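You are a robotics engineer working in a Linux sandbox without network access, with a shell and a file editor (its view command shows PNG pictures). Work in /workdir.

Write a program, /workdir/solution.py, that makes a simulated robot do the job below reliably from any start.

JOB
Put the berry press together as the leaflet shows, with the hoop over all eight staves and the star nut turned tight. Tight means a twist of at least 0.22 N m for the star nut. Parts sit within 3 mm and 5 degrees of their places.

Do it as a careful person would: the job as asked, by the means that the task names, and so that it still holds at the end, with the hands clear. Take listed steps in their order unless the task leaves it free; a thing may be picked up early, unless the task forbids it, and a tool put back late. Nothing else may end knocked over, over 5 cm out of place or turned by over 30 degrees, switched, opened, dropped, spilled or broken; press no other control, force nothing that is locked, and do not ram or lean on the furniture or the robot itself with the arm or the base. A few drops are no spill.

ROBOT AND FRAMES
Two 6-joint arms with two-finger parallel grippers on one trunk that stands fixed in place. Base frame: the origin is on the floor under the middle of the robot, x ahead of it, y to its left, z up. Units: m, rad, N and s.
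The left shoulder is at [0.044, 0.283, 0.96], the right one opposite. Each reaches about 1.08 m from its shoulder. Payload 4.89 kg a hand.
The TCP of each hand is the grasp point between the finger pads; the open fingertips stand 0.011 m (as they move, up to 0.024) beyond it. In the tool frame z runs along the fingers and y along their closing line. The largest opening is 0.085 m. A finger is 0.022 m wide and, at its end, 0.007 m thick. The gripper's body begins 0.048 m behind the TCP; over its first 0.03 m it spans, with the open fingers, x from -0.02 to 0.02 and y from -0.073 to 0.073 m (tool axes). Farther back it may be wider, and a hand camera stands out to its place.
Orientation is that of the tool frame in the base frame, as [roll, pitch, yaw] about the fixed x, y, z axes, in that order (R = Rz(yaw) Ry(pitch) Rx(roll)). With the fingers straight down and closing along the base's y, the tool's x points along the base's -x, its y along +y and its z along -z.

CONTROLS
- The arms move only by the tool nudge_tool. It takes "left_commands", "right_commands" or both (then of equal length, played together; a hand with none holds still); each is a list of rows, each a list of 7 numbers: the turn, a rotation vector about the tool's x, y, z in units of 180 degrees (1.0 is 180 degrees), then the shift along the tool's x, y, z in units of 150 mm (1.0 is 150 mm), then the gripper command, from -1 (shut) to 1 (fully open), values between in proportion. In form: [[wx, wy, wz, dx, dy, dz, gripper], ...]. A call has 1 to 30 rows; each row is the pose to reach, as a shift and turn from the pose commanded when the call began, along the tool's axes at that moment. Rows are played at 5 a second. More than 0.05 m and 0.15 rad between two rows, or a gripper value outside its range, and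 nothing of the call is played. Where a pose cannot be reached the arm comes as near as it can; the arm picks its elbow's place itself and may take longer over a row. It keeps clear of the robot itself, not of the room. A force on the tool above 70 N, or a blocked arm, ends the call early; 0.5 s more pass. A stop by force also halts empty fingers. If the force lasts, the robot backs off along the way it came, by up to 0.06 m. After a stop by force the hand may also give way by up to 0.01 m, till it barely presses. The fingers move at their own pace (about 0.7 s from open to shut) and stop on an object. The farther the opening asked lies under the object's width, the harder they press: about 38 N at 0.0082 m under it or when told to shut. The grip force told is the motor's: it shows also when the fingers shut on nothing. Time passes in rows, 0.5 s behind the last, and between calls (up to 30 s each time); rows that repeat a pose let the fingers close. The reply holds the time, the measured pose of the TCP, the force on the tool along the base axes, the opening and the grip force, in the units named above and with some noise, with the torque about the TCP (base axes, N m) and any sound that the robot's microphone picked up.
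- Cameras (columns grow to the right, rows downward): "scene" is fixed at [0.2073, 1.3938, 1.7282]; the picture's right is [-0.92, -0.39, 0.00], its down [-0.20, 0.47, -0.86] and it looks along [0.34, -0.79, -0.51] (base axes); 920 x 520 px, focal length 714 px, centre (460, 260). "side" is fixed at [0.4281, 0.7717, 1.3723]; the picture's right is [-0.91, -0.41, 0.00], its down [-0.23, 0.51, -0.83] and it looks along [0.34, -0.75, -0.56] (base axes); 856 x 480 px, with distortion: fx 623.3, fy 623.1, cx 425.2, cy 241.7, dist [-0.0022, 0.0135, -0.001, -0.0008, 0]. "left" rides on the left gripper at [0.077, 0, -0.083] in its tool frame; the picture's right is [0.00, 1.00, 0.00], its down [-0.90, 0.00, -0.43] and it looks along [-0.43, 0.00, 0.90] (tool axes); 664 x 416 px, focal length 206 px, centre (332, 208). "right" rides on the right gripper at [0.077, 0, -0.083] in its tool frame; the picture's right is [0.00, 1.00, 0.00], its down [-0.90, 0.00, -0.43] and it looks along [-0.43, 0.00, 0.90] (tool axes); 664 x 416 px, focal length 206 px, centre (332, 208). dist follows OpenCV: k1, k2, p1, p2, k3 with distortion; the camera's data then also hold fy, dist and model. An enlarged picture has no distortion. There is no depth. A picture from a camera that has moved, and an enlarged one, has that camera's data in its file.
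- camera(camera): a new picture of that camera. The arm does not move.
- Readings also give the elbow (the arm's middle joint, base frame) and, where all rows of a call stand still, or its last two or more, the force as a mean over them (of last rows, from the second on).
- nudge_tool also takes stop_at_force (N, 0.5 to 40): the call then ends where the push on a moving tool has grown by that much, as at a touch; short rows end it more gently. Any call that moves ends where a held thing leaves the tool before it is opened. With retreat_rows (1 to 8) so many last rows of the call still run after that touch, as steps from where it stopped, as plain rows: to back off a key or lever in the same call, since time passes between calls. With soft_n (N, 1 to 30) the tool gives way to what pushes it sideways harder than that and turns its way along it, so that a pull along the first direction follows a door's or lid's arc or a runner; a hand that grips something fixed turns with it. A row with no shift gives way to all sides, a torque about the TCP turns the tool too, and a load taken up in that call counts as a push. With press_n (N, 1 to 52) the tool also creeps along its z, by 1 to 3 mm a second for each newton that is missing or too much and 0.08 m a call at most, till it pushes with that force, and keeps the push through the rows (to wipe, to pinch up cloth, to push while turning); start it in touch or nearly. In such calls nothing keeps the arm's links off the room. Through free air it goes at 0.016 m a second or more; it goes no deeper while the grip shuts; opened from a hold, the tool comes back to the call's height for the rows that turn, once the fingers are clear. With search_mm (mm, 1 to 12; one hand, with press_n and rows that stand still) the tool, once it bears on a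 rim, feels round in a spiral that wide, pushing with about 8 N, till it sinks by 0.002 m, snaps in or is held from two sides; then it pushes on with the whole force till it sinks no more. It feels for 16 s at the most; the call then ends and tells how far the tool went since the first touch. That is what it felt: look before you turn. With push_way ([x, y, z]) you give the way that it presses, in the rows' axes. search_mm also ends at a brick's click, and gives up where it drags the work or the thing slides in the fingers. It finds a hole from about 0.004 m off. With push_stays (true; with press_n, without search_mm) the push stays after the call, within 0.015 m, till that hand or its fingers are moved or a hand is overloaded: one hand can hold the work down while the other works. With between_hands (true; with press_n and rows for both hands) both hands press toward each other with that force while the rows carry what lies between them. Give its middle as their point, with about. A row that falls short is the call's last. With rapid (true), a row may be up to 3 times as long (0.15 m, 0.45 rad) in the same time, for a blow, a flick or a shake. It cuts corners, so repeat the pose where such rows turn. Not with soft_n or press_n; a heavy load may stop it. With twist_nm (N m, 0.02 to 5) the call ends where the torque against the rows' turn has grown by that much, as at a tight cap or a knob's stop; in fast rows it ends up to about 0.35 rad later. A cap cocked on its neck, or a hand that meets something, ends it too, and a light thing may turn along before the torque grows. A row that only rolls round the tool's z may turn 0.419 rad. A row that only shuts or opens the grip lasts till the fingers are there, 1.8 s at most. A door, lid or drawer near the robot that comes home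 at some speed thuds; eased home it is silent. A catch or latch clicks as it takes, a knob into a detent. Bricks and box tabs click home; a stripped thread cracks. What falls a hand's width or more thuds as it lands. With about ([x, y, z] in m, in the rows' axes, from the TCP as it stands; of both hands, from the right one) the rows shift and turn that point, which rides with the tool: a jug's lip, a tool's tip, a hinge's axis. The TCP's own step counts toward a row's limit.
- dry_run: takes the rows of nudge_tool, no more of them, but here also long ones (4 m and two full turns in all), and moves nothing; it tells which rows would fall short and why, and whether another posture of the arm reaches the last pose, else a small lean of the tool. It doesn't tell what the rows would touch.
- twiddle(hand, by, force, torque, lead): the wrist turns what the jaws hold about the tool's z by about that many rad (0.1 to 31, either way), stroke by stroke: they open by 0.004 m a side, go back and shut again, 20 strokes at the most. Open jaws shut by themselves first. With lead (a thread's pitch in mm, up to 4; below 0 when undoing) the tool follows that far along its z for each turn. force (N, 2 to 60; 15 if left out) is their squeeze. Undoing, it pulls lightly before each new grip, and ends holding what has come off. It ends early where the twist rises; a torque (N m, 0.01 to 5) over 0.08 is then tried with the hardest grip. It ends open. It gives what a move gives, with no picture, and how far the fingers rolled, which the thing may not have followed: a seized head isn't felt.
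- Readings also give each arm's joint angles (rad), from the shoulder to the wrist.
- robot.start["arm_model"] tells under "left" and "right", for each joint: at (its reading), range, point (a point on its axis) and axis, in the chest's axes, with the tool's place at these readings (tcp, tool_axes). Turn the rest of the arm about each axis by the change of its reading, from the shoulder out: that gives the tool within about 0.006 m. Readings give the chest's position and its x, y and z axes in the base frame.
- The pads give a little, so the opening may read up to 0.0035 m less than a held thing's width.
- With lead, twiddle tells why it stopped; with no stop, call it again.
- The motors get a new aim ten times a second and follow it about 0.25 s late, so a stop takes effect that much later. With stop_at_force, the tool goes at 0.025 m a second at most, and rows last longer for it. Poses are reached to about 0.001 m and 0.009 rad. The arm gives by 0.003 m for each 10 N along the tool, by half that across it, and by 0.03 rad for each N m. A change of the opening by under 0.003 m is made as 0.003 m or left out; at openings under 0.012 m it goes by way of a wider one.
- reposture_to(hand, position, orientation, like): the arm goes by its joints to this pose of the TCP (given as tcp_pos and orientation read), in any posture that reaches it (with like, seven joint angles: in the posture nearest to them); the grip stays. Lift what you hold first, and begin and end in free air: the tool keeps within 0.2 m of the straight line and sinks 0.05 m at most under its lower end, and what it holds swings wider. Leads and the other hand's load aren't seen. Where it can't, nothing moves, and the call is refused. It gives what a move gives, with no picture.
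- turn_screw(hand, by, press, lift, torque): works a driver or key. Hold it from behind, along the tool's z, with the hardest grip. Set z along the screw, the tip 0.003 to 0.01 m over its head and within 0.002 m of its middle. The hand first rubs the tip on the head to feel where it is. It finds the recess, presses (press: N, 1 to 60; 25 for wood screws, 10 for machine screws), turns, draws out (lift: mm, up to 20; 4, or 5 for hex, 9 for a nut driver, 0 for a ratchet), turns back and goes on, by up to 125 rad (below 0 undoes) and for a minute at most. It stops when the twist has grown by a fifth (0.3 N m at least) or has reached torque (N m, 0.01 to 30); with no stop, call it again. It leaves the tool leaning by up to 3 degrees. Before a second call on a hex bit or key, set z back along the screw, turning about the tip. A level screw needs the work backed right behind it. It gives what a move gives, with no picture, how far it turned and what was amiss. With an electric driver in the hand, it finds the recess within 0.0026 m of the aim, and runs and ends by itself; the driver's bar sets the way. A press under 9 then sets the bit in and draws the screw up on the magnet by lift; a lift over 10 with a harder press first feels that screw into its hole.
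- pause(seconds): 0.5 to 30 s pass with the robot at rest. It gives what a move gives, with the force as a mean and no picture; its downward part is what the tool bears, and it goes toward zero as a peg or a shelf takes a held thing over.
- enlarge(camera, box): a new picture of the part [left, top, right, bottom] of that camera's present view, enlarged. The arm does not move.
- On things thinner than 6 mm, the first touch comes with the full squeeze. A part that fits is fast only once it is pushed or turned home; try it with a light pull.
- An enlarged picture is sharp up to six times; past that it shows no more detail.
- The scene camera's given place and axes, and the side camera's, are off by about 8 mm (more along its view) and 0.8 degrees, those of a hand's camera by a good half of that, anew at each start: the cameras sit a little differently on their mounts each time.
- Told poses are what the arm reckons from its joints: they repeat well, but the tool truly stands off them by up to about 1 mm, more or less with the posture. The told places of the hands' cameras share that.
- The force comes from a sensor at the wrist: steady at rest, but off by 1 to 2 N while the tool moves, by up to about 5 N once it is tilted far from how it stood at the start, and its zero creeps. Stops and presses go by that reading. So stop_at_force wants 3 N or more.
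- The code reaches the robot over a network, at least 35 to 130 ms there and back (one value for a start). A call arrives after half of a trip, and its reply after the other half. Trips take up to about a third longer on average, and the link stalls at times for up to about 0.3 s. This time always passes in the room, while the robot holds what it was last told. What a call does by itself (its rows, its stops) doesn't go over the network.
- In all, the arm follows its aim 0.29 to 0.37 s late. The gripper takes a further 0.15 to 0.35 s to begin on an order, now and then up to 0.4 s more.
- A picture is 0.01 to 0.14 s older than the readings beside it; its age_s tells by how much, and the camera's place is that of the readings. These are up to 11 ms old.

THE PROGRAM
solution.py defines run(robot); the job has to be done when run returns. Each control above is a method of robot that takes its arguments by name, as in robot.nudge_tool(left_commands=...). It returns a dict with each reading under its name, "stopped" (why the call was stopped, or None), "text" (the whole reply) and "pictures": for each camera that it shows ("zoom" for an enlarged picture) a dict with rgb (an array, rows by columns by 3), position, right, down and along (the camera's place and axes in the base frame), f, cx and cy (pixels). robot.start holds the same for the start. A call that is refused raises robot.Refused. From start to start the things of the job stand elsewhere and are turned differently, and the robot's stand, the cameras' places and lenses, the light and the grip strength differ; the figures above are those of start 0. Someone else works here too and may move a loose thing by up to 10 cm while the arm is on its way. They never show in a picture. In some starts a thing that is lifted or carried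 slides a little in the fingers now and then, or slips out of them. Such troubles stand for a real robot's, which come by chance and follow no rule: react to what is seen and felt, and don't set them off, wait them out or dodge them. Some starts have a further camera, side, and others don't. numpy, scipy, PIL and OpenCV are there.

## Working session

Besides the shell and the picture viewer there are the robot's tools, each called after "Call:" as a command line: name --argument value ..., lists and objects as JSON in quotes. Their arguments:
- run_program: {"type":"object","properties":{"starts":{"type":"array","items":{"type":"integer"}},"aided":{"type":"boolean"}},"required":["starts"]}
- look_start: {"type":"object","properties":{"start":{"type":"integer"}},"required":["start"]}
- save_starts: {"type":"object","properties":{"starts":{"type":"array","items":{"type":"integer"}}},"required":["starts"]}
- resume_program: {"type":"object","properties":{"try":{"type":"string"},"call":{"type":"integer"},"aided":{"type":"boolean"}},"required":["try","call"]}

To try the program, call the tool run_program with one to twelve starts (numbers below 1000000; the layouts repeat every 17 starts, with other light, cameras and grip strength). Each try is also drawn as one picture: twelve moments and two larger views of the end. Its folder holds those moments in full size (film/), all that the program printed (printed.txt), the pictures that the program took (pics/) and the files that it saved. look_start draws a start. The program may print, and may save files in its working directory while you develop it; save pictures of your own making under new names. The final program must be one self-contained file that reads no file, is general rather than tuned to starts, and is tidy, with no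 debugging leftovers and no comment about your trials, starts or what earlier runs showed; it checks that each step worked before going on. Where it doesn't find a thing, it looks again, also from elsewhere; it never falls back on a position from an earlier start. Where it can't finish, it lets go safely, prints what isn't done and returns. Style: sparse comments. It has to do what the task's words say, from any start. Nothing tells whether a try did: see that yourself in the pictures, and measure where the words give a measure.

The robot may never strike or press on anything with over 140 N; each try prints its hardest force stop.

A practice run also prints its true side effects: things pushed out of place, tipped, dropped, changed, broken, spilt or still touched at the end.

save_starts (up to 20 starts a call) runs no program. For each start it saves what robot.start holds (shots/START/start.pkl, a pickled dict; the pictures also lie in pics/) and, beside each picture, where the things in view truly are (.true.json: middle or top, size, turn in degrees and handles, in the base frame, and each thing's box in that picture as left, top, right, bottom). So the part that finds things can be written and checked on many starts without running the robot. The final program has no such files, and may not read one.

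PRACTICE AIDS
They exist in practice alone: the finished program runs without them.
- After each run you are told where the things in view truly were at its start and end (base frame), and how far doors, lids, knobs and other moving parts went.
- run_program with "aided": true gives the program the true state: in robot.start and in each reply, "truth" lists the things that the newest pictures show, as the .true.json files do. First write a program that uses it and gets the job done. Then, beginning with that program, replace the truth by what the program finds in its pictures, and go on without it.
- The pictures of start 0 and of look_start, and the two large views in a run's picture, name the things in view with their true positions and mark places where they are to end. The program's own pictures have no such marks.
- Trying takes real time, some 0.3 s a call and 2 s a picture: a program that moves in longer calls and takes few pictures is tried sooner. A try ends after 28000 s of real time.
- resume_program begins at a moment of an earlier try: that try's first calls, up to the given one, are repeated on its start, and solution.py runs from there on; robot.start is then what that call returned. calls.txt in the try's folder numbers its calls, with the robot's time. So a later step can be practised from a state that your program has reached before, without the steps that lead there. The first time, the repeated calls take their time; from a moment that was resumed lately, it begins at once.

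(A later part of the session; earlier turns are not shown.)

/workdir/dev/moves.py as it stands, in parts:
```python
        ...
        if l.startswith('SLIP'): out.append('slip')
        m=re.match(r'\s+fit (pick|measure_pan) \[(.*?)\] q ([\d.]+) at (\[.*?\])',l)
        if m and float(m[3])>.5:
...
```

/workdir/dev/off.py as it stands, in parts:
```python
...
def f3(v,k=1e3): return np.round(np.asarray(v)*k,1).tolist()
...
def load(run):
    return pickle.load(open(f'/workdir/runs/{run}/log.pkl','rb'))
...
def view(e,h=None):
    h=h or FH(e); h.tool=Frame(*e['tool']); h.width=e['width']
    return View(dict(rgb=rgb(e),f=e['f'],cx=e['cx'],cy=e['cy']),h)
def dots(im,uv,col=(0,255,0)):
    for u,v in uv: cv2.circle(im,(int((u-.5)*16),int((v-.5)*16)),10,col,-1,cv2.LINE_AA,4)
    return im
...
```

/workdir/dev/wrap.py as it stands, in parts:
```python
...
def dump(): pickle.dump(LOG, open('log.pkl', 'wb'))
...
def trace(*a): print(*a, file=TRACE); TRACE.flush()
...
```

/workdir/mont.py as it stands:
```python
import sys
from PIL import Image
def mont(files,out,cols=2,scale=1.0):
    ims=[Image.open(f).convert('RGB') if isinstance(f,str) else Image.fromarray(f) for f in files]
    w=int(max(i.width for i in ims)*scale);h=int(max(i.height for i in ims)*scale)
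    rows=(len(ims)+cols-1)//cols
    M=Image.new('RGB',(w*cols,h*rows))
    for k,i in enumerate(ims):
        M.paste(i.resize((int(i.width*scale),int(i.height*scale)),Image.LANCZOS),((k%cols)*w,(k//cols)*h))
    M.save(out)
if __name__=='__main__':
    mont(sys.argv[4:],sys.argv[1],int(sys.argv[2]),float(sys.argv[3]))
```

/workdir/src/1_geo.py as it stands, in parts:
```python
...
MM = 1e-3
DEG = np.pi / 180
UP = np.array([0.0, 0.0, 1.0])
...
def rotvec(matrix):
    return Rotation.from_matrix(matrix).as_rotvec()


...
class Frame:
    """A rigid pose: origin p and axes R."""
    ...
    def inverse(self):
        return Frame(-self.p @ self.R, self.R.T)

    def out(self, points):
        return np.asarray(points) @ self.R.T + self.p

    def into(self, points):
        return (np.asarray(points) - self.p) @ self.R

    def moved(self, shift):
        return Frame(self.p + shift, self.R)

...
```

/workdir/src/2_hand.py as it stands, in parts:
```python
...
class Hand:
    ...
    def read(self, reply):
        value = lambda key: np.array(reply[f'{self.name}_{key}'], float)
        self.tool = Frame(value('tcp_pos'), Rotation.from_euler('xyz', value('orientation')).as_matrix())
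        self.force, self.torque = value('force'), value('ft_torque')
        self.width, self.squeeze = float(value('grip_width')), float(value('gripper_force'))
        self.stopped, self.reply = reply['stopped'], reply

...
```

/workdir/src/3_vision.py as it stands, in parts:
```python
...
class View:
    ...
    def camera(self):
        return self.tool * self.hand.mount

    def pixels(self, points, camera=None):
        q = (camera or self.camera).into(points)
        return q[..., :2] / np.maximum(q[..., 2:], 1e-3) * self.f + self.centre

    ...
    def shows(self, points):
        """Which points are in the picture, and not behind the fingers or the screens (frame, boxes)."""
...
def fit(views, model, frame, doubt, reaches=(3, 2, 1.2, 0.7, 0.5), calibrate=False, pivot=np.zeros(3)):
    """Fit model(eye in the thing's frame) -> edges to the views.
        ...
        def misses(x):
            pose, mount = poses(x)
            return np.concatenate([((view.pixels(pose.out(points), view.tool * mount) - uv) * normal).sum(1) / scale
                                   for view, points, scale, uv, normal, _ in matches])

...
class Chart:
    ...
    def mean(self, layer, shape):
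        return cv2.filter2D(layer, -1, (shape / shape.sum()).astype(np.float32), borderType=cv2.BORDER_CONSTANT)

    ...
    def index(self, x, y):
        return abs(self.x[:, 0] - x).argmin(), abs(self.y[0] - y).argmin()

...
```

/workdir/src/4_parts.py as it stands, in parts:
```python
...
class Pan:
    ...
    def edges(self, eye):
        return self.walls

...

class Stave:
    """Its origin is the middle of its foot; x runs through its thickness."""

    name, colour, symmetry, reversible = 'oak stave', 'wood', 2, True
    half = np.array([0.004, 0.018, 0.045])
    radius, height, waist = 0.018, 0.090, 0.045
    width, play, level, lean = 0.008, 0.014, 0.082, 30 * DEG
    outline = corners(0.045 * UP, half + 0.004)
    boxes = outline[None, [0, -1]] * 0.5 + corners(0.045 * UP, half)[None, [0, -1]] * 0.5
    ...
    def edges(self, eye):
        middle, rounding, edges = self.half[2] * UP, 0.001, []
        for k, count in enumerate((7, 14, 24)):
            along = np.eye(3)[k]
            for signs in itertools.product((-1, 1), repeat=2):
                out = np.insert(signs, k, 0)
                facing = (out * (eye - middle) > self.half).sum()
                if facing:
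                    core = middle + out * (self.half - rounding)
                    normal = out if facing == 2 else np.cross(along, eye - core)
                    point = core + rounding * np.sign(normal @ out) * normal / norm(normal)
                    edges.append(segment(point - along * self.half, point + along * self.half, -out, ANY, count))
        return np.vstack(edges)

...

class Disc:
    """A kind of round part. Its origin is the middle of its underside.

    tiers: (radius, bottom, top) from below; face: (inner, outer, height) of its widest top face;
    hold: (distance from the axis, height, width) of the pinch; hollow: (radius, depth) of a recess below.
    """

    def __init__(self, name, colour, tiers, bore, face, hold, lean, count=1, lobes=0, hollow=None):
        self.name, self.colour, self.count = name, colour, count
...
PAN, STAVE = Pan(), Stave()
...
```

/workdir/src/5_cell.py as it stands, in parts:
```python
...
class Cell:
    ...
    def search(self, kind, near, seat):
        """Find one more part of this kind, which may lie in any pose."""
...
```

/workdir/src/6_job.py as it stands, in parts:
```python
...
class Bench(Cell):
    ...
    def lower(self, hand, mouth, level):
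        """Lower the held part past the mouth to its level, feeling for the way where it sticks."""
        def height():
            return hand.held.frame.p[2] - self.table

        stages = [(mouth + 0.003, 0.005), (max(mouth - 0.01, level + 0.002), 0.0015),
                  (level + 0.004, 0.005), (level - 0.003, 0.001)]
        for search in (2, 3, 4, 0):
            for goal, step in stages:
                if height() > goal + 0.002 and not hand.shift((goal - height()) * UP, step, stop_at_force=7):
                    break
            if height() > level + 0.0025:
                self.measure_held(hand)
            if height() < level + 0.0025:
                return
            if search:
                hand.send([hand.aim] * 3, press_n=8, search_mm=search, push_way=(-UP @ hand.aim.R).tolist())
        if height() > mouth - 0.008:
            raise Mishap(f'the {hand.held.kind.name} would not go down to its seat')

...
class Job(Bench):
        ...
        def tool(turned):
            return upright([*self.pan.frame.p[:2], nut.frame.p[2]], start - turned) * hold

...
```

View /tmp/m.png

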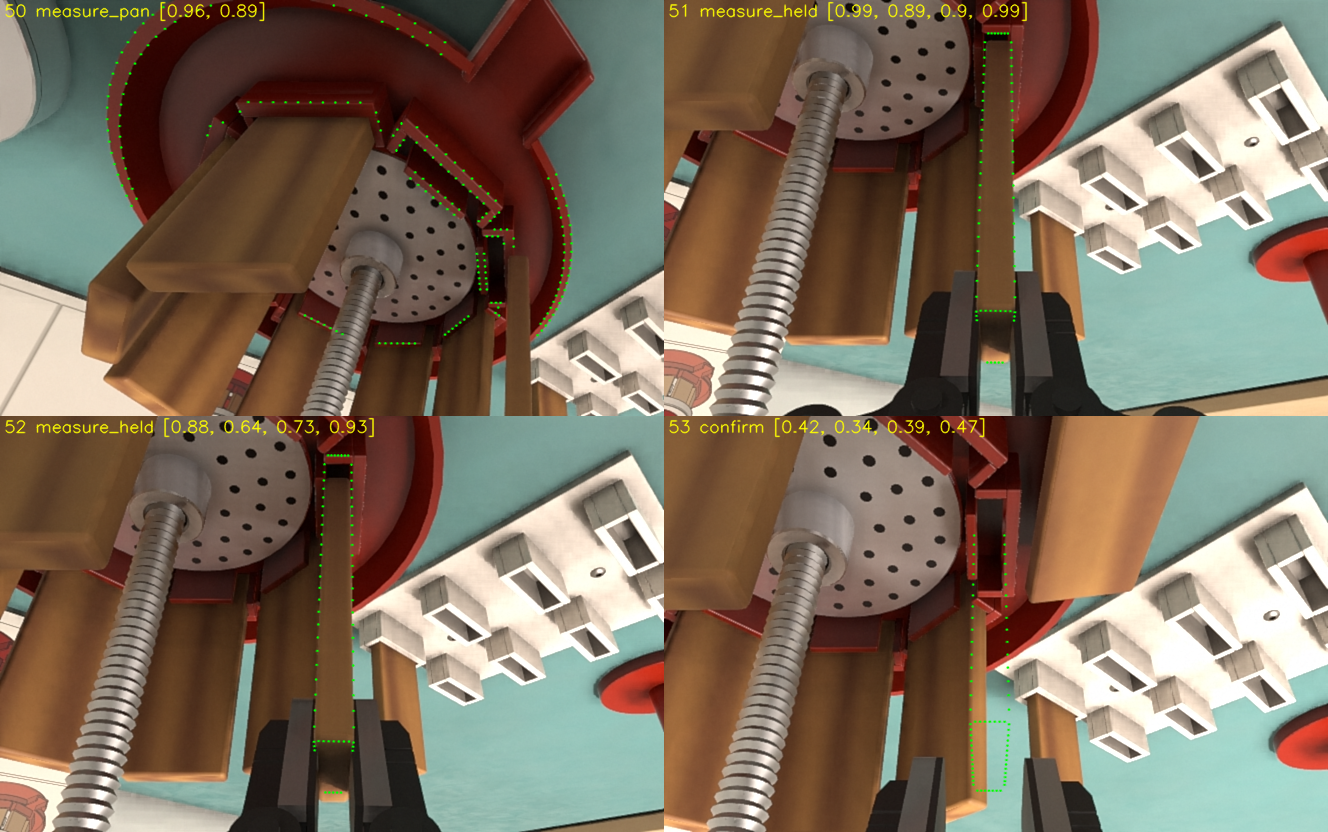

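```bash
cd /workdir; python3 dev/off.py 030_start218 "[49]" 1 1.5 >/dev/null; sed -n '/^def fit/,/^class Chart/p' src/3_vision.py; cat dev/dry.py
```

```text
def fit(views, model, frame, doubt, reaches=(3, 2, 1.2, 0.7, 0.5), calibrate=False, pivot=np.zeros(3)):
    """Fit model(eye in the thing's frame) -> edges to the views.

    doubt is the prior spread of the shifts and turns along the thing's own axes (about pivot),
    reaches (mm) how far edges are sought in each round. With calibrate, the camera's
    mount is fitted too. Returns the pose and the share of edges that agree with it.
    """
    hand, first = views[0].hand, frame
    spread = np.r_[doubt, [0.005] * 3 + [0.012] * 3 if calibrate else np.zeros(6)]
    free = np.flatnonzero(spread)
    x = np.zeros(12)
    x[6:] = np.r_[CAMERA.into(hand.mount.p), rotvec(CAMERA.R.T @ hand.mount.R)]

    def poses(x):
        return first * Frame(x[:3]).turned(x[3:6], pivot + x[:3]), CAMERA * Frame(x[6:9], turn(x[9:]))

    for reach in reaches:
        matches = []
        for view in views:
            edges = model(frame.into(view.camera.p))
            edges = edges[view.shows(frame.out(edges[:, :3]))]
            if len(edges) >= 12:
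                scale = view.f * MM / np.median(view.camera.into(frame.out(edges[:, :3]))[:, 2])
                found = view.edges_near(placed(edges, frame), max(reach * scale, 2))
                matches.append((view, edges[:, :3], scale, *found))
        if not matches:
            return frame, 0.0

        def misses(x):
            pose, mount = poses(x)
            return np.concatenate([((view.pixels(pose.out(points), view.tool * mount) - uv) * normal).sum(1) / scale
                                   for view, points, scale, uv, normal, _ in matches])

        strength = np.concatenate([m[5] for m in matches])
        for _ in range(5):
            miss = misses(x)
            slopes = np.array([(misses(x + 1e-5 * np.eye(12)[k]) - miss) / 1e-5 for k in free]).T
            weight = strength / (1 + (miss / (reach / 3)) ** 2) / 0.5 ** 2
            x[free] -= np.linalg.solve(slopes.T @ (slopes * weight[:, None]) + np.diag(spread[free] ** -2),
                                       slopes.T @ (weight * miss) + x[free] / spread[free] ** 2)
        frame, mount = poses(x)
        if calibrate:
            hand.mount = mount
    return frame, float(np.mean((abs(misses(x)) < 0.5) & (strength > 0)))


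def best_fit(views, model, guesses, doubt, reaches, pivot=np.zeros(3)):
    """The best fit from several guesses; the first is kept unless another is clearly better."""
    fits = [fit(views, model, guess, doubt, reaches, pivot=pivot) for guess in guesses]
    return fits[np.argmax([quality + 0.03 * (k == 0) for k, (_, quality) in enumerate(fits)])]


class Chart:
# offline: planning + routing through the whole job from a saved state (no pictures, no contact)
exec(open('/workdir/dev/off.py').read().split("if __name__")[0])
import time
src=open('/workdir/dev/wrap.py').read()
exec(src[src.index('KINDS ='):src.index('CALLS = [0]')]); CALLS=[0]
exec(src[src.index('def pack('):src.index('TRACE =')])
def trace(*a): pass
class FR:
    start={'left_tcp_pos':0}
def fake_read(self,reply):
    self.tool=self.aim; self.width=self.opening; self.stopped=None; self.force=self.torque=np.zeros(3)
Hand.read=fake_read
def fake_send(self,frames,**o):
    self.aim=frames[-1]; self.read(None); self.rows=getattr(self,'rows',0)+len(frames)
    if self.held is not None or self.opening==0: self.width=getattr(self,'hw',0)
    return True
Hand.send=fake_send
def state(run,tag): return restore(FR(),eval(open(f'/workdir/runs/{run}/state_{tag}.txt').read()))
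def lean(h): return round(np.arccos(-h.R[2,2])/DEG)
```

View /tmp/m.png

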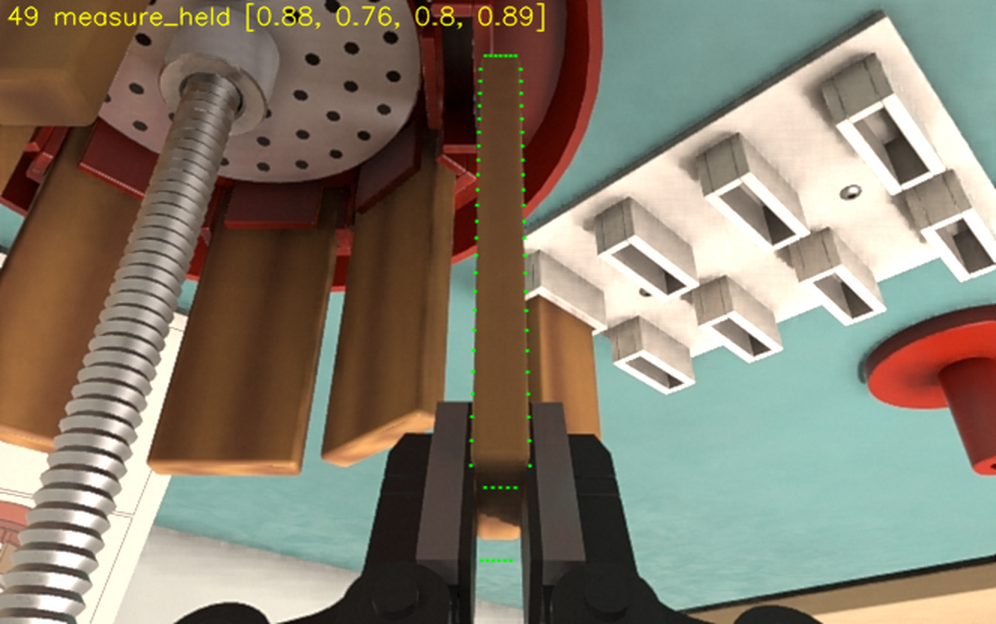

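```bash
cd /workdir; cat dev/off.py; sed -n '/^class View/,/^def fit/p' src/3_vision.py
```

```text
import glob, pickle, sys, numpy as np, cv2
sys.path.insert(0,'/workdir')
from mont import mont
exec(''.join(open(f).read() for f in sorted(glob.glob('/workdir/src/[0-9]*.py'))))
def f3(v,k=1e3): return np.round(np.asarray(v)*k,1).tolist()
class FH:
    def __init__(s,e): s.name=e['hand']; s.mount=Frame(*e['mount']); s.teal=e['teal']; s.held=None
def load(run):
    return pickle.load(open(f'/workdir/runs/{run}/log.pkl','rb'))
def rgb(e): return cv2.imdecode(np.frombuffer(e['jpg'],np.uint8),1)
def view(e,h=None):
    h=h or FH(e); h.tool=Frame(*e['tool']); h.width=e['width']
    return View(dict(rgb=rgb(e),f=e['f'],cx=e['cx'],cy=e['cy']),h)
def dots(im,uv,col=(0,255,0)):
    for u,v in uv: cv2.circle(im,(int((u-.5)*16),int((v-.5)*16)),10,col,-1,cv2.LINE_AA,4)
    return im
def show(L,ns,out='/tmp/m.png',cols=3,scale=.8,which=-1,over=True):
    ims=[]
    for n in ns:
        e=L[n]; im=rgb(e).copy()
        if e['fits'] and over:
            for f in ([e['fits'][which]] if which is not None else e['fits']): dots(im,f['uv'])
        cv2.putText(im,f"{n} {e['caller']} {[round(f['q'],2) for f in e['fits']][-4:]}",(4,16),0,.55,(255,255,0),1,cv2.LINE_AA)
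        ims.append(cv2.resize(im,(664,int(im.shape[0]*664/im.shape[1])),interpolation=cv2.INTER_AREA))
    mont(ims,out,cols,scale)
if __name__=='__main__':
    L=load(sys.argv[1]); ns=eval(sys.argv[2]); show(L,ns,cols=int(sys.argv[3]) if len(sys.argv)>3 else 3,scale=float(sys.argv[4]) if len(sys.argv)>4 else .8,over=len(sys.argv)<6)
class View:
    """A picture of a hand's camera, with the pose of the hand that took it."""

    def __init__(self, picture, hand):
        self.hand, self.tool, self.width = hand, hand.tool, hand.width
        self.f, self.centre = picture['f'], np.array([picture['cx'], picture['cy']])
        self.rgb = cv2.GaussianBlur(picture['rgb'].astype(np.float32), (0, 0), 0.7)
        self.size = np.array(self.rgb.shape[1::-1])
        self.classes, self.screens = None, []

    @property
    def camera(self):
        return self.tool * self.hand.mount

    def pixels(self, points, camera=None):
        q = (camera or self.camera).into(points)
        return q[..., :2] / np.maximum(q[..., 2:], 1e-3) * self.f + self.centre

    def sample(self, image, uv, outside=cv2.BORDER_REPLICATE):
        uv = (uv - 0.5).clip(-9, 9999).astype(np.float32)
        return cv2.remap(image, uv[..., 0], uv[..., 1], cv2.INTER_LINEAR, borderMode=outside)

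    def shows(self, points):
        """Which points are in the picture, and not behind the fingers or the screens (frame, boxes)."""
        uv = self.pixels(points)
        shown = (uv > 3).all(1) & (uv < self.size - 3).all(1)
        for frame, boxes in [(self.tool, gripper_boxes(self.width)), *self.screens]:
            eye = frame.into(self.camera.p)
            ray = frame.into(points) - eye
            hits = (boxes[:, :, None] - eye) / np.where(abs(ray) < 1e-9, 1e-9, ray)
            enter, leave = hits.min(1).max(2), hits.max(1).min(2)
            shown &= ~((enter < leave) & (enter < 1) & (leave > 0)).any(0)
        return shown

    def rays(self):
        """The directions through every fourth pixel."""
        rows, columns = np.mgrid[2:self.size[1]:4, 2:self.size[0]:4]
        rays = np.stack([columns - self.centre[0], rows - self.centre[1], np.full(rows.shape, self.f)], -1)
        return (rays / np.linalg.norm(rays, axis=-1, keepdims=True)) @ self.camera.R.T

    def full_size(self, coarse):
        return cv2.resize(coarse.astype(np.float32), tuple(self.size.tolist()))

    def unhidden(self):
        """A mask of the pixels that the fingers leave free."""
        rays = self.rays()
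        free = self.shows(self.camera.p + 0.25 * rays.reshape(-1, 3)).reshape(rays.shape[:2])
        return cv2.erode(self.full_size(free), np.ones((3, 3)))

    def colour(self, name):
        """A mask of the pixels of this colour, judged against the table's teal."""
        if self.classes is None:
            log = np.log(self.rgb + 4)
            a, b, light = log[..., 0] - log[..., 1], log[..., 2] - log[..., 1], log[..., 1]
            teal = (a < -0.19) & (abs(b) < 0.25) & (light > 3.7)
            if teal.mean() > 0.03:
                self.hand.teal = [float(np.median(c[teal])) for c in (a, b, light)]
            a, b, light = (c - t for c, t in zip((a, b, light), self.hand.teal))
            hue, chroma = np.arctan2(b, a - 0.33) / DEG, np.hypot(a - 0.33, b)
            self.classes = {
                'table': (abs(a) < 0.16) & (abs(b) < 0.13),
                'red': (chroma > 0.2) & (hue > -28) & (hue < 25),
                'wood': (chroma > 0.17) & (hue > -64) & (hue <= -28),
                'brass': (chroma > 0.3) & (hue > -125) & (hue <= -64),
                'pale': (chroma < 0.16) & (light > -0.3),
                'black': (chroma < 0.17) & (light <= -0.3)}
        return self.classes[name].astype(np.float32)

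    def share(self, name, points):
        """How much of what shows at these points has this colour."""
        points = points[self.shows(points)]
        if len(points) < 3:
            return np.nan
        return float(self.sample(self.colour(name), self.pixels(points)[None]).mean())

    def edges_near(self, edges, reach):
        """For edge samples: the nearest strong edge, its normal, and a weight."""
        uv = self.pixels(edges[:, :3])
        along = self.pixels(edges[:, :3] + 1e-4 * edges[:, 3:6]) - uv
        along /= np.linalg.norm(along, axis=1)[:, None] + 1e-9
        normal = along[:, ::-1] * [-1, 1]
        normal[((self.pixels(edges[:, :3] + 1e-4 * edges[:, 6:9]) - uv) * normal).sum(1) < 0] *= -1
        steps = np.arange(-reach - 1.5, reach + 1.51, 0.5)
        profile = sum(self.sample(self.rgb, (uv + k * along)[:, None] + steps[:, None] * normal[:, None])
                      for k in (-2, -1, 0, 1, 2)) / 5
        slope, steps = profile[:, 2:] - profile[:, :-2], steps[1:-1]
        kind = edges[:, 9].astype(int)
        edge = np.where((kind == ANY)[:, None], 1.7 * np.linalg.norm(slope, axis=2),
                        (slope * CONTRAST[kind][:, None]).sum(2))
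        inner = edge[:, 1:-1]
        peak = (inner >= edge[:, :-2]) & (inner > edge[:, 2:]) & (inner > 5)
        score = peak * np.sqrt(inner.clip(0)) * np.exp(-0.5 * (steps[1:-1] / reach) ** 2)
        row, best = np.arange(len(edges)), score.argmax(1) + 1
        a, b, c = (edge[row, best + k] for k in (-1, 0, 1))
        offset = steps[best] + (0.25 * (a - c) / np.minimum(a - 2 * b + c, -1e-6)).clip(-0.5, 0.5)
        return uv + offset[:, None] * normal, normal, peak.any(1) * (b / 15).clip(0, 1)


def fit(views, model, frame, doubt, reaches=(3, 2, 1.2, 0.7, 0.5), calibrate=False, pivot=np.zeros(3)):
```

```bash
cd /workdir; cat > dev/held.py <<'E'
exec(open('/workdir/dev/off.py').read().split("if __name__")[0])
def cases(pat, only_stave=True):
    for run in sorted(glob.glob('/workdir/runs/'+pat)):
        try: L=load(run.split('/')[-1])
        except Exception: continue
        for n,e in enumerate(L):
            if e['caller']=='measure_held' and e['fits'] and (abs(e['width']-0.008)<0.002)==only_stave:
                firsts=sorted(e['fits'],key=lambda f:-f['first'][0][2])
                yield run[-12:],n,e,Frame(*firsts[1]['first'])
DOUBT=[0.001, 0.001, 0.002, 0.01, 0.01, 0.003]
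if __name__=='__main__':
    for run,n,e,f0 in cases('030_start218'):
        if n not in (49,51,52): continue
        v=view(e); piv=f0.into(v.tool.p); print(n, f3(piv), f3(f0.R.T@v.tool.R[:,2],1))
        for s in (0,2.5,-2.5,5,7.5,10):
            fr,q=fit([v],STAVE.edges,f0.moved(-s*MM*UP),DOUBT,(2,1.2,.7,.5),pivot=piv); d=f0.inverse()*fr
            print('  ',s,round(q,2),f3(d.p),f3(rotvec(d.R),1/DEG))
E
python3 dev/held.py
```

```text
49 [-0.0, -7.0, 94.1] [0.0, 0.5, -0.9]
   0 0.89 [-0.2, -1.0, -0.6] [-0.3, -0.1, -0.0]
   2.5 0.9 [-0.1, 1.0, -3.9] [0.3, -0.2, -0.0]
   -2.5 0.84 [-0.2, -0.1, 3.0] [-0.1, -0.1, -0.0]
   5 0.88 [-0.1, 0.8, -4.6] [0.3, -0.2, -0.0]
   7.5 0.76 [-0.0, 0.0, -7.0] [-0.0, -0.2, -0.0]
   10 0.8 [-0.2, 0.1, -8.5] [0.0, -0.1, -0.0]
51 [0.3, -6.4, 94.7] [-0.0, 0.5, -0.9]
   0 0.86 [-0.7, 0.2, -0.7] [0.0, 0.6, 0.0]
   2.5 0.99 [-0.5, -0.4, -3.5] [-0.0, 0.4, 0.0]
   -2.5 0.79 [-0.7, -1.0, 3.2] [-0.4, 0.6, 0.0]
   5 0.99 [-0.4, -0.3, -3.5] [-0.1, 0.4, 0.0]
   7.5 0.89 [-0.3, -1.2, -6.4] [-0.3, 0.3, 0.0]
   10 0.9 [-0.5, -0.3, -7.8] [-0.1, 0.4, 0.0]
52 [0.1, -6.1, 98.1] [0.0, 0.5, -0.9]
   0 0.93 [-0.5, -1.1, 0.4] [-0.4, 0.3, 0.0]
   2.5 0.89 [-0.4, -0.0, -0.9] [-0.1, 0.3, 0.0]
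   -2.5 0.92 [-0.4, 0.5, 2.5] [0.1, 0.3, 0.0]
   5 0.88 [-0.3, 0.9, -2.3] [0.2, 0.2, 0.0]
   7.5 0.64 [-0.5, 0.2, -6.5] [0.0, 0.4, -0.0]
   10 0.73 [-0.6, -0.3, -9.8] [-0.1, 0.4, -0.0]
```

```bash
cd /workdir; sed -n '/^def segment/,/^def /p' src/3_vision.py src/1_geo.py | head -12; cat > /tmp/h2.py <<'E'
__name__='x'
exec(open('/workdir/dev/held.py').read())
import inspect, time
src=open('/workdir/src/4_parts.py').read()
src=src[src.index('class Stave:'):src.index('class Disc:')]
def make(counts):
    g=dict(globals()); exec(src.replace('(7, 14, 24)',repr(counts)),g); return g['Stave']()
C=[c for p in ('029*','030*') for c in cases(p)]
print(len(C)); V=[view(c[2]) for c in C]
for counts in ((7,14,24),(14,14,18),(20,14,14)):
    S=make(counts); res=[]
    for (run,n,e,f0),v in zip(C,V):
        piv=f0.into(v.tool.p); fs=[]
        for s in (0,2.5,-2.5,5,7.5,10):
            fr,q=fit([v],S.edges,f0.moved(-s*MM*UP),DOUBT,(2,1.2,.7,.5),pivot=piv); fs.append((q,(f0.inverse()*fr).p*1e3))
        k=np.argmax([q+0.03*(i==0) for i,(q,_) in enumerate(fs)]); q,p=fs[k]
        other=max([q2 for q2,p2 in fs if abs(p2[2]-p[2])>2],default=0)
        res.append((q-other,q,run[-3:],n,p.round(1).tolist()))
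    m=np.array([r[0] for r in res]); print(counts,'margin pct',np.percentile(m,[2,5,10,25,50]).round(2),'q pct',np.percentile([r[1] for r in res],[2,10,50]).round(2))
    for r in sorted(res)[:7]: print('   %.2f q%.2f'%r[:2],*r[2:])
E
python3 /tmp/h2.py
```

```text
def segment(a, b, inward, contrast, count):
    a, b = np.array(a, float), np.array(b, float)
    t = (np.arange(count)[:, None] + 1) / (count + 1)
    return np.c_[a + (b - a) * t, np.tile(np.r_[(b - a) / norm(b - a), inward, contrast], (count, 1))]


def circle(radius, z, inward, contrast, count=60, first=0.0, last=2 * np.pi):
198
(7, 14, 24) margin pct [0.01 0.02 0.03 0.08 0.13] q pct [0.85 0.89 0.97]
   -0.01 q0.92 208 53 [-0.0, 0.4, 0.7]
   -0.01 q0.89 218 49 [-0.2, -1.0, -0.6]
   0.00 q1.00 208 29 [-0.1, 0.6, 0.3]
   0.00 q0.94 201 46 [-0.2, 0.8, 0.1]
   0.01 q0.81 219 43 [0.1, -0.3, -0.6]
   0.01 q0.93 218 52 [-0.5, -1.1, 0.4]
   0.01 q0.91 202 29 [-0.3, 0.2, 0.4]
(14, 14, 18) margin pct [0.   0.03 0.05 0.1  0.16] q pct [0.82 0.86 0.97]
   -0.03 q0.94 207 45 [0.0, 0.7, -0.5]
   -0.02 q0.87 217 37 [0.2, -0.3, 0.5]
   -0.01 q0.82 202 53 [0.0, 0.6, 0.3]
   -0.01 q0.86 204 33 [-0.1, 0.5, 0.4]
   0.01 q0.88 203 25 [-0.0, 0.1, -0.9]
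   0.01 q0.79 222 48 [-0.1, -0.1, -1.7]
   0.01 q0.86 217 53 [-0.1, 0.4, 0.5]
(20, 14, 14) margin pct [0.01 0.04 0.06 0.13 0.2 ] q pct [0.81 0.84 0.98]
   -0.02 q0.82 217 37 [0.2, -0.3, 0.4]
   -0.00 q0.82 206 85 [-0.4, 0.3, 0.1]
   0.00 q0.82 213 41 [0.3, 0.7, -0.0]
   0.01 q0.94 222 46 [0.0, -5.0, 5.2]
   0.01 q0.81 202 53 [0.0, 0.6, 0.2]
   0.02 q0.88 203 37 [0.2, 0.2, -0.6]
   0.02 q0.82 217 53 [-0.1, 0.5, 0.4]
```

```bash
cd /workdir; cat > /tmp/h3.py <<'E'
__name__='x'
exec(open('/workdir/dev/held.py').read())
want={('208',53),('208',29),('201',46),('219',43),('202',29),('218',49),('217',37),('204',33)}
ims=[]
for run,n,e,f0 in [c for p in ('029*','030*') for c in cases(p)]:
    if (run[-3:],n) not in want: continue
    v=view(e); piv=f0.into(v.tool.p); fs=[]
    for s in (0,2.5,-2.5,5,7.5,10):
        fr,q=fit([v],STAVE.edges,f0.moved(-s*MM*UP),DOUBT,(2,1.2,.7,.5),pivot=piv); fs.append((q,fr))
    k=np.argmax([q+0.03*(i==0) for i,(q,_) in enumerate(fs)]); q,fr=fs[k]
    q2,fr2=max([(a,b) for a,b in fs if abs(b.p[2]-fr.p[2])>0.002],key=lambda t:t[0])
    im=rgb(e).copy()
    uv=v.pixels(fr.out(STAVE.outline)); c=int(uv[:,0].mean())
    for f,col,side in ((fr,(0,255,0),1),(fr2,(255,0,255),-1)):
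        ed=STAVE.edges(f.into(v.camera.p)); pts=f.out(ed[:,:3]); pts=pts[v.shows(pts)&(abs(ed[:,3])>.9)]; dots(im,v.pixels(pts),col)
    im=cv2.resize(im[:,c-40:c+40],None,fx=2,fy=2,interpolation=cv2.INTER_CUBIC)
    cv2.putText(im,f"{run[-3:]}/{n} {q:.2f} {q2:.2f}",(2,14),0,.45,(255,255,0),1,cv2.LINE_AA); cv2.putText(im,f"{f3((fr.inverse()*fr2).p[1:])}",(2,30),0,.45,(255,255,0),1,cv2.LINE_AA)
    ims.append(cv2.resize(im,(160,832)))
cv2.imwrite('/tmp/m.png',np.hstack(ims)[...,::-1])
E
python3 /tmp/h3.py
```

```text
(no output)
```

View /tmp/m.png

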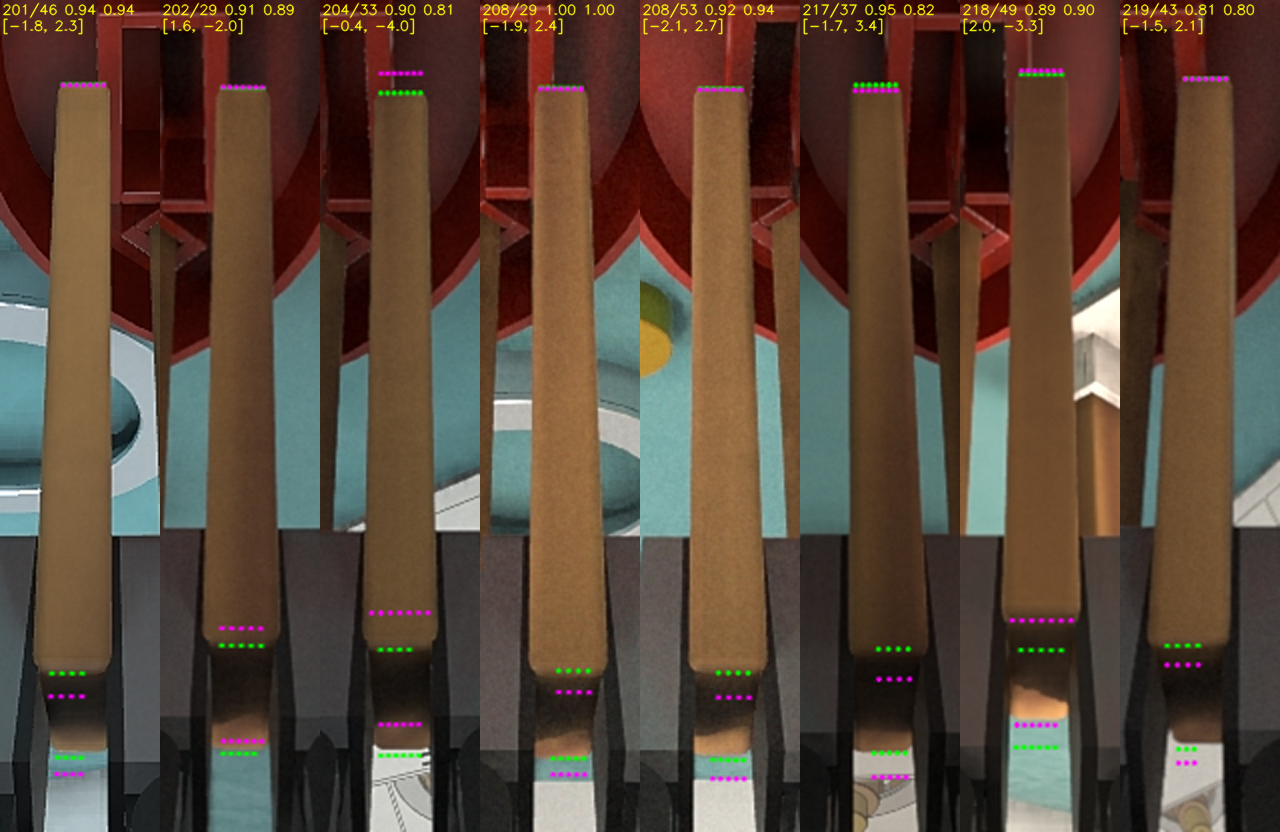

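```bash
cd /workdir; cat > /tmp/h4.py <<'E'
__name__='x'
exec(open('/workdir/dev/held.py').read())
import re, ast, os
def truth(run,n):
    T=open(glob.glob(f'/workdir/runs/*{run}/trace.txt')[0]).read()
    i=T.find(f'fit measure_held [{n}]'); j=T.find('release/jaws',i); seg=T[i:j]
    if 'search_mm' in seg or 'MISHAP' in seg or seg.count('measure_held')>1 or 'insert/lower' not in seg: return None
    pan=float(re.findall(r'measure_pan .*? at \[.*?, .*?, (.*?)\]',seg)[-1]); l=[x for x in seg.split('\n') if 'insert/lower' in x][-1]
    z=ast.literal_eval(re.search(r' at (\[.*?\])',l)[1])[2]; F=ast.literal_eval(re.search(r' F (\[.*?\])',l)[1])[2]
    err=ast.literal_eval(re.search(r' err (\[.*?\])',l)[1])[2]
    return z-780.0 if err>0.8 else None
if not os.path.exists('/tmp/heldC.pkl'):
    C=[(r,n,e,(f.p,f.R),truth(r,n)) for p in ('029*','030*','019*') for r,n,e,f in cases(p)]
    pickle.dump(C,open('/tmp/heldC.pkl','wb'))
C=pickle.load(open('/tmp/heldC.pkl','rb'))
C=[(r,n,e,Frame(*f),99.0 if (r[-3:],n)==('218',49) else t) for r,n,e,f,t in C if t or (r[-3:],n)==('218',49)]
V=[view(c[2]) for c in C]; print(len(C))
psrc=open('/workdir/src/4_parts.py').read(); psrc=psrc[psrc.index('class Stave:'):psrc.index('class Disc:')]
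vsrc=open('/workdir/src/3_vision.py').read(); vsrc=vsrc[vsrc.index('def fit('):vsrc.index('def best_fit')]
def variant(name,counts,drop,weighted,doubt=DOUBT,slides=(0,2.5,-2.5,5,7.5,10),reach=(2,1.2,.7,.5)):
    g=dict(globals()); s=psrc.replace('(7, 14, 24)',repr(counts))
    if drop: s=s.replace('if facing:','if facing == 1 or facing and k:')
    exec(s,g); S=g['Stave']()
    exec(vsrc.replace('(abs(misses(x)) < 0.5) & (strength > 0)',weighted or '(abs(misses(x)) < 0.5) & (strength > 0)'),g); F=g['fit']; res=[]
    for (run,n,e,f0,t),v in zip(C,V):
        piv=f0.into(v.tool.p); fs=[F([v],S.edges,f0.moved(-s*MM*UP),doubt,reach,pivot=piv) for s in slides]
        k=np.argmax([q+0.03*(i==0) for i,(_,q) in enumerate(fs)]); fr,q=fs[k]
        other=max([q2 for f2,q2 in fs if abs(f2.p[2]-fr.p[2])>0.002],default=0)
        res.append((q-other,q,(v.tool.p[2]-fr.p[2])*1e3-t,run[-3:],n,(f0.inverse()*fr).p[1]*1e3))
    m,q,err=np.array([r[:3] for r in res]).T; y=np.array([r[5] for r in res])
    print(name,'margin',np.percentile(m,[1,5,25,50]).round(2),'q',np.percentile(q,[0,2,50]).round(2),'z err',np.percentile(err,[0,2,25,50,75,98,100]).round(1),'y',np.percentile(y,[5,50,95]).round(1))
    print('     ',[(r[3],r[4],round(r[0],2),round(r[2],1)) for r in res if abs(r[2]-np.median(err))>1.8 or r[0]<0.02][:9])
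if len(sys.argv)>1: exec(sys.argv[1])
E
python3 /tmp/h4.py "variant('now',(7,14,24),0,0); variant('drop',(7,14,24),1,0)" > /tmp/o1 2>&1; 
python3 /tmp/h4.py "variant('w',(7,14,24),0,'(abs(misses(x)) < 0.5) * strength');variant('drop14',(14,14,18),1,0)" > /tmp/o2 2>&1 &
python3 /tmp/h4.py "variant('drop w',(7,14,24),1,'(abs(misses(x)) < 0.5) * strength');variant('drop w14',(14,14,18),1,'(abs(misses(x)) < 0.5) * strength')" > /tmp/o3 2>&1; wait; cat /tmp/o1 /tmp/o2 /tmp/o3 | sed 's/np.float64//g'
```

```text
Traceback (most recent call last):
  File "/tmp/h4.py", line 13, in <module>
    C=[(r,n,e,(f.p,f.R),truth(r,n)) for p in ('029*','030*','019*') for r,n,e,f in cases(p)]
                        ~~~~~^^^^^
  File "/tmp/h4.py", line 5, in truth
    T=open(glob.glob(f'/workdir/runs/*{run}/trace.txt')[0]).read()
           ~~~~~~~~~~~~~~~~~~~~~~~~~~~~~~~~~~~~~~~~~~~~^^^
IndexError: list index out of range
Traceback (most recent call last):
  File "/tmp/h4.py", line 13, in <module>
    C=[(r,n,e,(f.p,f.R),truth(r,n)) for p in ('029*','030*','019*') for r,n,e,f in cases(p)]
                        ~~~~~^^^^^
  File "/tmp/h4.py", line 5, in truth
    T=open(glob.glob(f'/workdir/runs/*{run}/trace.txt')[0]).read()
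           ~~~~~~~~~~~~~~~~~~~~~~~~~~~~~~~~~~~~~~~~~~~~^^^
IndexError: list index out of range
Traceback (most recent call last):
  File "/tmp/h4.py", line 13, in <module>
    C=[(r,n,e,(f.p,f.R),truth(r,n)) for p in ('029*','030*','019*') for r,n,e,f in cases(p)]
                        ~~~~~^^^^^
  File "/tmp/h4.py", line 5, in truth
    T=open(glob.glob(f'/workdir/runs/*{run}/trace.txt')[0]).read()
           ~~~~~~~~~~~~~~~~~~~~~~~~~~~~~~~~~~~~~~~~~~~~^^^
IndexError: list index out of range
```

```bash
cd /workdir; sed -i "s/yield run\[-12:\]/yield run.split('\/')[-1]/" dev/held.py; sed -i "s#runs/\*{run}/#runs/{run}/#" /tmp/h4.py
python3 /tmp/h4.py "variant('now',(7,14,24),0,0); variant('drop',(7,14,24),1,0)" > /tmp/o1 2>&1; 
python3 /tmp/h4.py "variant('w',(7,14,24),0,'(abs(misses(x)) < 0.5) * strength');variant('drop14',(14,14,18),1,0)" > /tmp/o2 2>&1 &
python3 /tmp/h4.py "variant('drop w',(7,14,24),1,'(abs(misses(x)) < 0.5) * strength');variant('drop w14',(14,14,18),1,'(abs(misses(x)) < 0.5) * strength')" > /tmp/o3 2>&1; wait; cat /tmp/o1 /tmp/o2 /tmp/o3 | sed 's/np.float64//g' | tail -n 20
```

```text
237
now margin [0.   0.02 0.08 0.13] q [0.77 0.85 0.97] z err [-4.3 -1.7 -0.3  0.3  0.8  2.   2.5] y [-0.3  0.4  1.4]
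      [('201', 46, 0.0, (0.2)), ('202', 29, 0.01, (-0.8)), ('203', 37, 0.06, (-1.9)), ('207', 45, 0.05, (-2.2)), ('207', 49, 0.18, (-2.3)), ('208', 29, 0.0, (-0.1)), ('208', 53, -0.01, (-0.8)), ('213', 53, 0.02, (0.3)), ('216', 25, 0.24, (2.1))]
drop margin [-0.02  0.    0.02  0.07] q [0.76 0.86 1.  ] z err [-4.3 -2.5  0.   0.6  1.1  2.4  2.5] y [-0.8  0.8  1.5]
      [('200', 29, 0.02, (1.8)), ('200', 37, 0.02, (1.9)), ('200', 53, 0.0, (1.8)), ('201', 38, 0.02, (1.0)), ('201', 42, 0.02, (1.0)), ('201', 46, 0.02, (1.1)), ('201', 60, 0.0, (0.9)), ('202', 41, 0.0, (-0.3)), ('202', 49, 0.02, (0.0))]
237
w margin [0.   0.03 0.09 0.13] q [0.75 0.81 0.95] z err [-1.9 -1.3 -0.2  0.3  0.8  2.   2.5] y [-0.2  0.4  1.4]
      [('201', 46, 0.02, (0.2)), ('202', 29, 0.01, (-0.8)), ('203', 37, 0.07, (-1.9)), ('207', 45, 0.0, (0.3)), ('208', 53, -0.0, (-0.8)), ('215', 29, 0.02, (0.4)), ('216', 25, 0.23, (2.1)), ('216', 33, 0.1, (2.2)), ('218', 71, 0.0, (-0.7))]
drop14 margin [-0.02 -0.    0.02  0.05] q [0.83 0.87 1.  ] z err [-4.3 -2.3  0.1  0.7  1.2  2.4  3.7] y [-0.2  0.9  1.7]
      [('200', 37, 0.0, (1.9)), ('200', 41, 0.02, (1.9)), ('201', 34, 0.0, (1.1)), ('201', 38, 0.0, (1.1)), ('201', 46, 0.0, (1.2)), ('201', 60, 0.0, (1.0)), ('202', 25, 0.02, (0.1)), ('202', 41, 0.0, (-1.1)), ('203', 25, 0.11, (-2.3))]
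237
drop w margin [-0.02  0.    0.04  0.07] q [0.74 0.83 0.99] z err [-4.3 -2.1  0.1  0.6  1.1  2.4  2.5] y [-0.5  0.8  1.5]
      [('200', 29, 0.01, (1.8)), ('200', 37, 0.02, (1.9)), ('201', 38, 0.01, (1.0)), ('201', 42, 0.02, (1.0)), ('201', 46, 0.01, (1.1)), ('201', 60, 0.01, (0.9)), ('202', 41, 0.0, (-0.3)), ('203', 25, 0.06, (-1.5)), ('203', 37, 0.06, (-2.0))]
drop w14 margin [-0.02 -0.01  0.03  0.08] q [0.78 0.81 0.99] z err [-4.3 -2.   0.1  0.7  1.2  2.4  3.7] y [0.1 0.9 1.7]
      [('200', 37, 0.0, (1.9)), ('200', 41, 0.01, (1.9)), ('201', 34, 0.01, (1.1)), ('201', 38, -0.01, (1.1)), ('201', 46, -0.0, (1.2)), ('201', 60, 0.01, (1.0)), ('202', 25, 0.01, (0.1)), ('202', 41, -0.01, (-1.1)), ('203', 25, 0.1, (-2.3))]
```

```bash
cd /workdir; python3 - <<'E'
import re,glob
for f in sorted(glob.glob('runs/0[1-3]*/trace.txt')):
    if int(f[5:8])<12: continue
    step=None; L=open(f).read().split('\n')
    for i,l in enumerate(L):
        if l.startswith('STEP'): step=l.split()[1]
        if 'search_mm' in l:
            z=re.search(r' at \[.*?, .*?, (.*?)\]',l)[1]; w=re.search(r'touch: (\[.*?\])',l)
            nxt=next((x for x in L[i+1:] if 'fit confirm' in x or 'MISHAP' in x or 'put_down' in x),'')
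            print(f[5:-10],step,'z',z,re.search(r"search_mm': (\d)",l)[1],w and w[1].replace(' ',''),re.sub(r'at.*moved','',nxt).strip()[:50])
E
```

```text
017_start1 10 z 870.6 2 [0.0011,-0.0006,-0.0001] fit confirm [76] q 0.93  [-1.1, -0.3, -2.7] [-0.73
017_start1 10 z 870.0 3 [-0.0011,0.0003,-0.0003] fit confirm [76] q 0.93  [-1.1, -0.3, -2.7] [-0.73
017_start13 1 z 876.2 2 [-0.0011,0.0009,-0.0008] 
017_start13 1 z 875.0 3 [-0.0015,0.0009,-0.0013] 
017_start13 1 z 872.4 4 [0.005,-0.0028,-0.0026] 
017_start14 12 z 914.7 2 [-0.0007,-0.0009,-0.0002] 
017_start14 12 z 914.4 3 [0.0012,-0.0001,-0.0001] 
017_start14 12 z 914.5 4 [0.0015,0.0018,-0.0001] 
017_start19 10 z 868.0 2 [0.0011,-0.0001,0.0] fit confirm [68] q 0.92  [-0.7, -0.1, -0.2] [0.22,
018_start0 6 z 889.6 2 [-0.0001,-0.0009,-0.0013] 
018_start0 6 z 888.0 3 [-0.0013,0.0004,-0.0015] 
018_start0 6 z 886.3 4 [-0.0003,-0.0033,-0.0017] 
018_start0 6 z 895.9 2 [0.0006,0.0004,0.0] 
018_start0 6 z 896.2 3 [-0.0049,-0.0007,0.0001] 
018_start0 6 z 895.7 4 [-0.0003,-0.0002,-0.0003] 
018_start3 5 z 901.3 2 [-0.0008,-0.0006,-0.0016] 
018_start3 5 z 898.2 3 [0.001,0.0031,-0.003] 
018_start3 5 z 878.7 4 [0.0002,0.0078,-0.0194] 
018_start3 10 z 926.1 2 [0.0015,-0.0003,-0.0045] 
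018_start3 10 z 925.0 3 [0.0,0.0,-0.0012] 
018_start3 10 z 922.9 4 [-0.0012,0.0,-0.0013] 
018_start3 11 z 926.9 2 [0.0008,0.0001,-0.001] 
018_start3 11 z 926.4 3 [-0.0002,0.0001,-0.0004] 
018_start3 11 z 926.3 4 [-0.0009,0.0021,0.0] 
019_start36 11 z 867.5 2 [-0.0004,0.0,-0.0001] fit confirm [68] q 0.94  [-0.3, 0.1, -0.7] [0.02, 
021_start25 4 z 878.1 2 [0.0001,-0.0006,-0.0008] fit confirm [88] q 1.00  [0.1, -0.0, -0.0] [0.1, 0
021_start26 5 z 897.9 2 [-0.0004,-0.0003,-0.0012] 399 l put_down/_dropping_send t 898.9 n 10 at [649
021_start26 5 z 897.1 3 [0.0028,0.0002,-0.0008] 399 l put_down/_dropping_send t 898.9 n 10 at [649
021_start26 5 z 896.6 4 [0.0005,-0.0006,-0.0005] 399 l put_down/_dropping_send t 898.9 n 10 at [649
021_start26 5 z 898.2 2 [-0.001,-0.0009,-0.0006] 447 r put_down/_dropping_send t 1029.5 n 7 at [650
021_start26 5 z 897.3 3 [0.0005,-0.0026,-0.0008] 447 r put_down/_dropping_send t 1029.5 n 7 at [650
021_start26 5 z 896.6 4 [0.0004,-0.0003,-0.0006] 447 r put_down/_dropping_send t 1029.5 n 7 at [650
021_start26 5 z 898.0 2 [-0.0007,-0.0007,-0.0007] 493 r put_down/_dropping_send t 1150.3 n 8 at [650
021_start26 5 z 897.0 3 [-0.0001,-0.003,-0.0008] 493 r put_down/_dropping_send t 1150.3 n 8 at [650
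021_start26 5 z 896.6 4 [0.0005,0.0,-0.0004] 493 r put_down/_dropping_send t 1150.3 n 8 at [650
021_start26 5 z 898.6 2 [-0.0008,0.0014,-0.0008] 540 r put_down/_dropping_send t 1273.5 n 7 at [649
021_start26 5 z 898.0 3 [0.0004,-0.0027,-0.0006] 540 r put_down/_dropping_send t 1273.5 n 7 at [649
021_start26 5 z 897.1 4 [0.0006,0.0002,-0.0004] 540 r put_down/_dropping_send t 1273.5 n 7 at [649
021_start28 3 z 886.5 2 [-0.0014,-0.0012,-0.0015] 163 l put_down/_dropping_send t 361.3 n 22 at [789
021_start28 3 z 884.6 3 [-0.0017,0.0001,-0.0016] 163 l put_down/_dropping_send t 361.3 n 22 at [789
021_start28 3 z 881.8 4 [-0.0031,0.0,-0.0029] 163 l put_down/_dropping_send t 361.3 n 22 at [789
029_start203 11 z 867.1 2 [0.0014,-0.0005,-0.0002] fit confirm [68] q 0.88  [0.7, 0.1, -0.8] [0.05, 0
029_start206 11 z 866.4 2 [-0.0004,0.0002,-0.0007] fit confirm [108] q 0.90  [-0.1, 0.1, -0.4] [0.06,
030_start218 8 z 893.2 2 [0.0003,-0.0004,-0.0027] fit confirm [53] q 0.47  [0.8, -0.0, -0.0] [0.01, 
030_start218 8 z 889.4 3 [0.0008,-0.0011,-0.0036] fit confirm [53] q 0.47  [0.8, -0.0, -0.0] [0.01, 
030_start222 11 z 868.5 2 [0.0004,-0.0007,-0.0004] fit confirm [106] q 0.91  [0.9, -0.9, 0.6] [0.2, -
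030_start223 11 z 868.3 2 [0.0014,-0.0003,0.0] fit confirm [78] q 0.89  [0.5, -0.3, 0.1] [0.07, -
```

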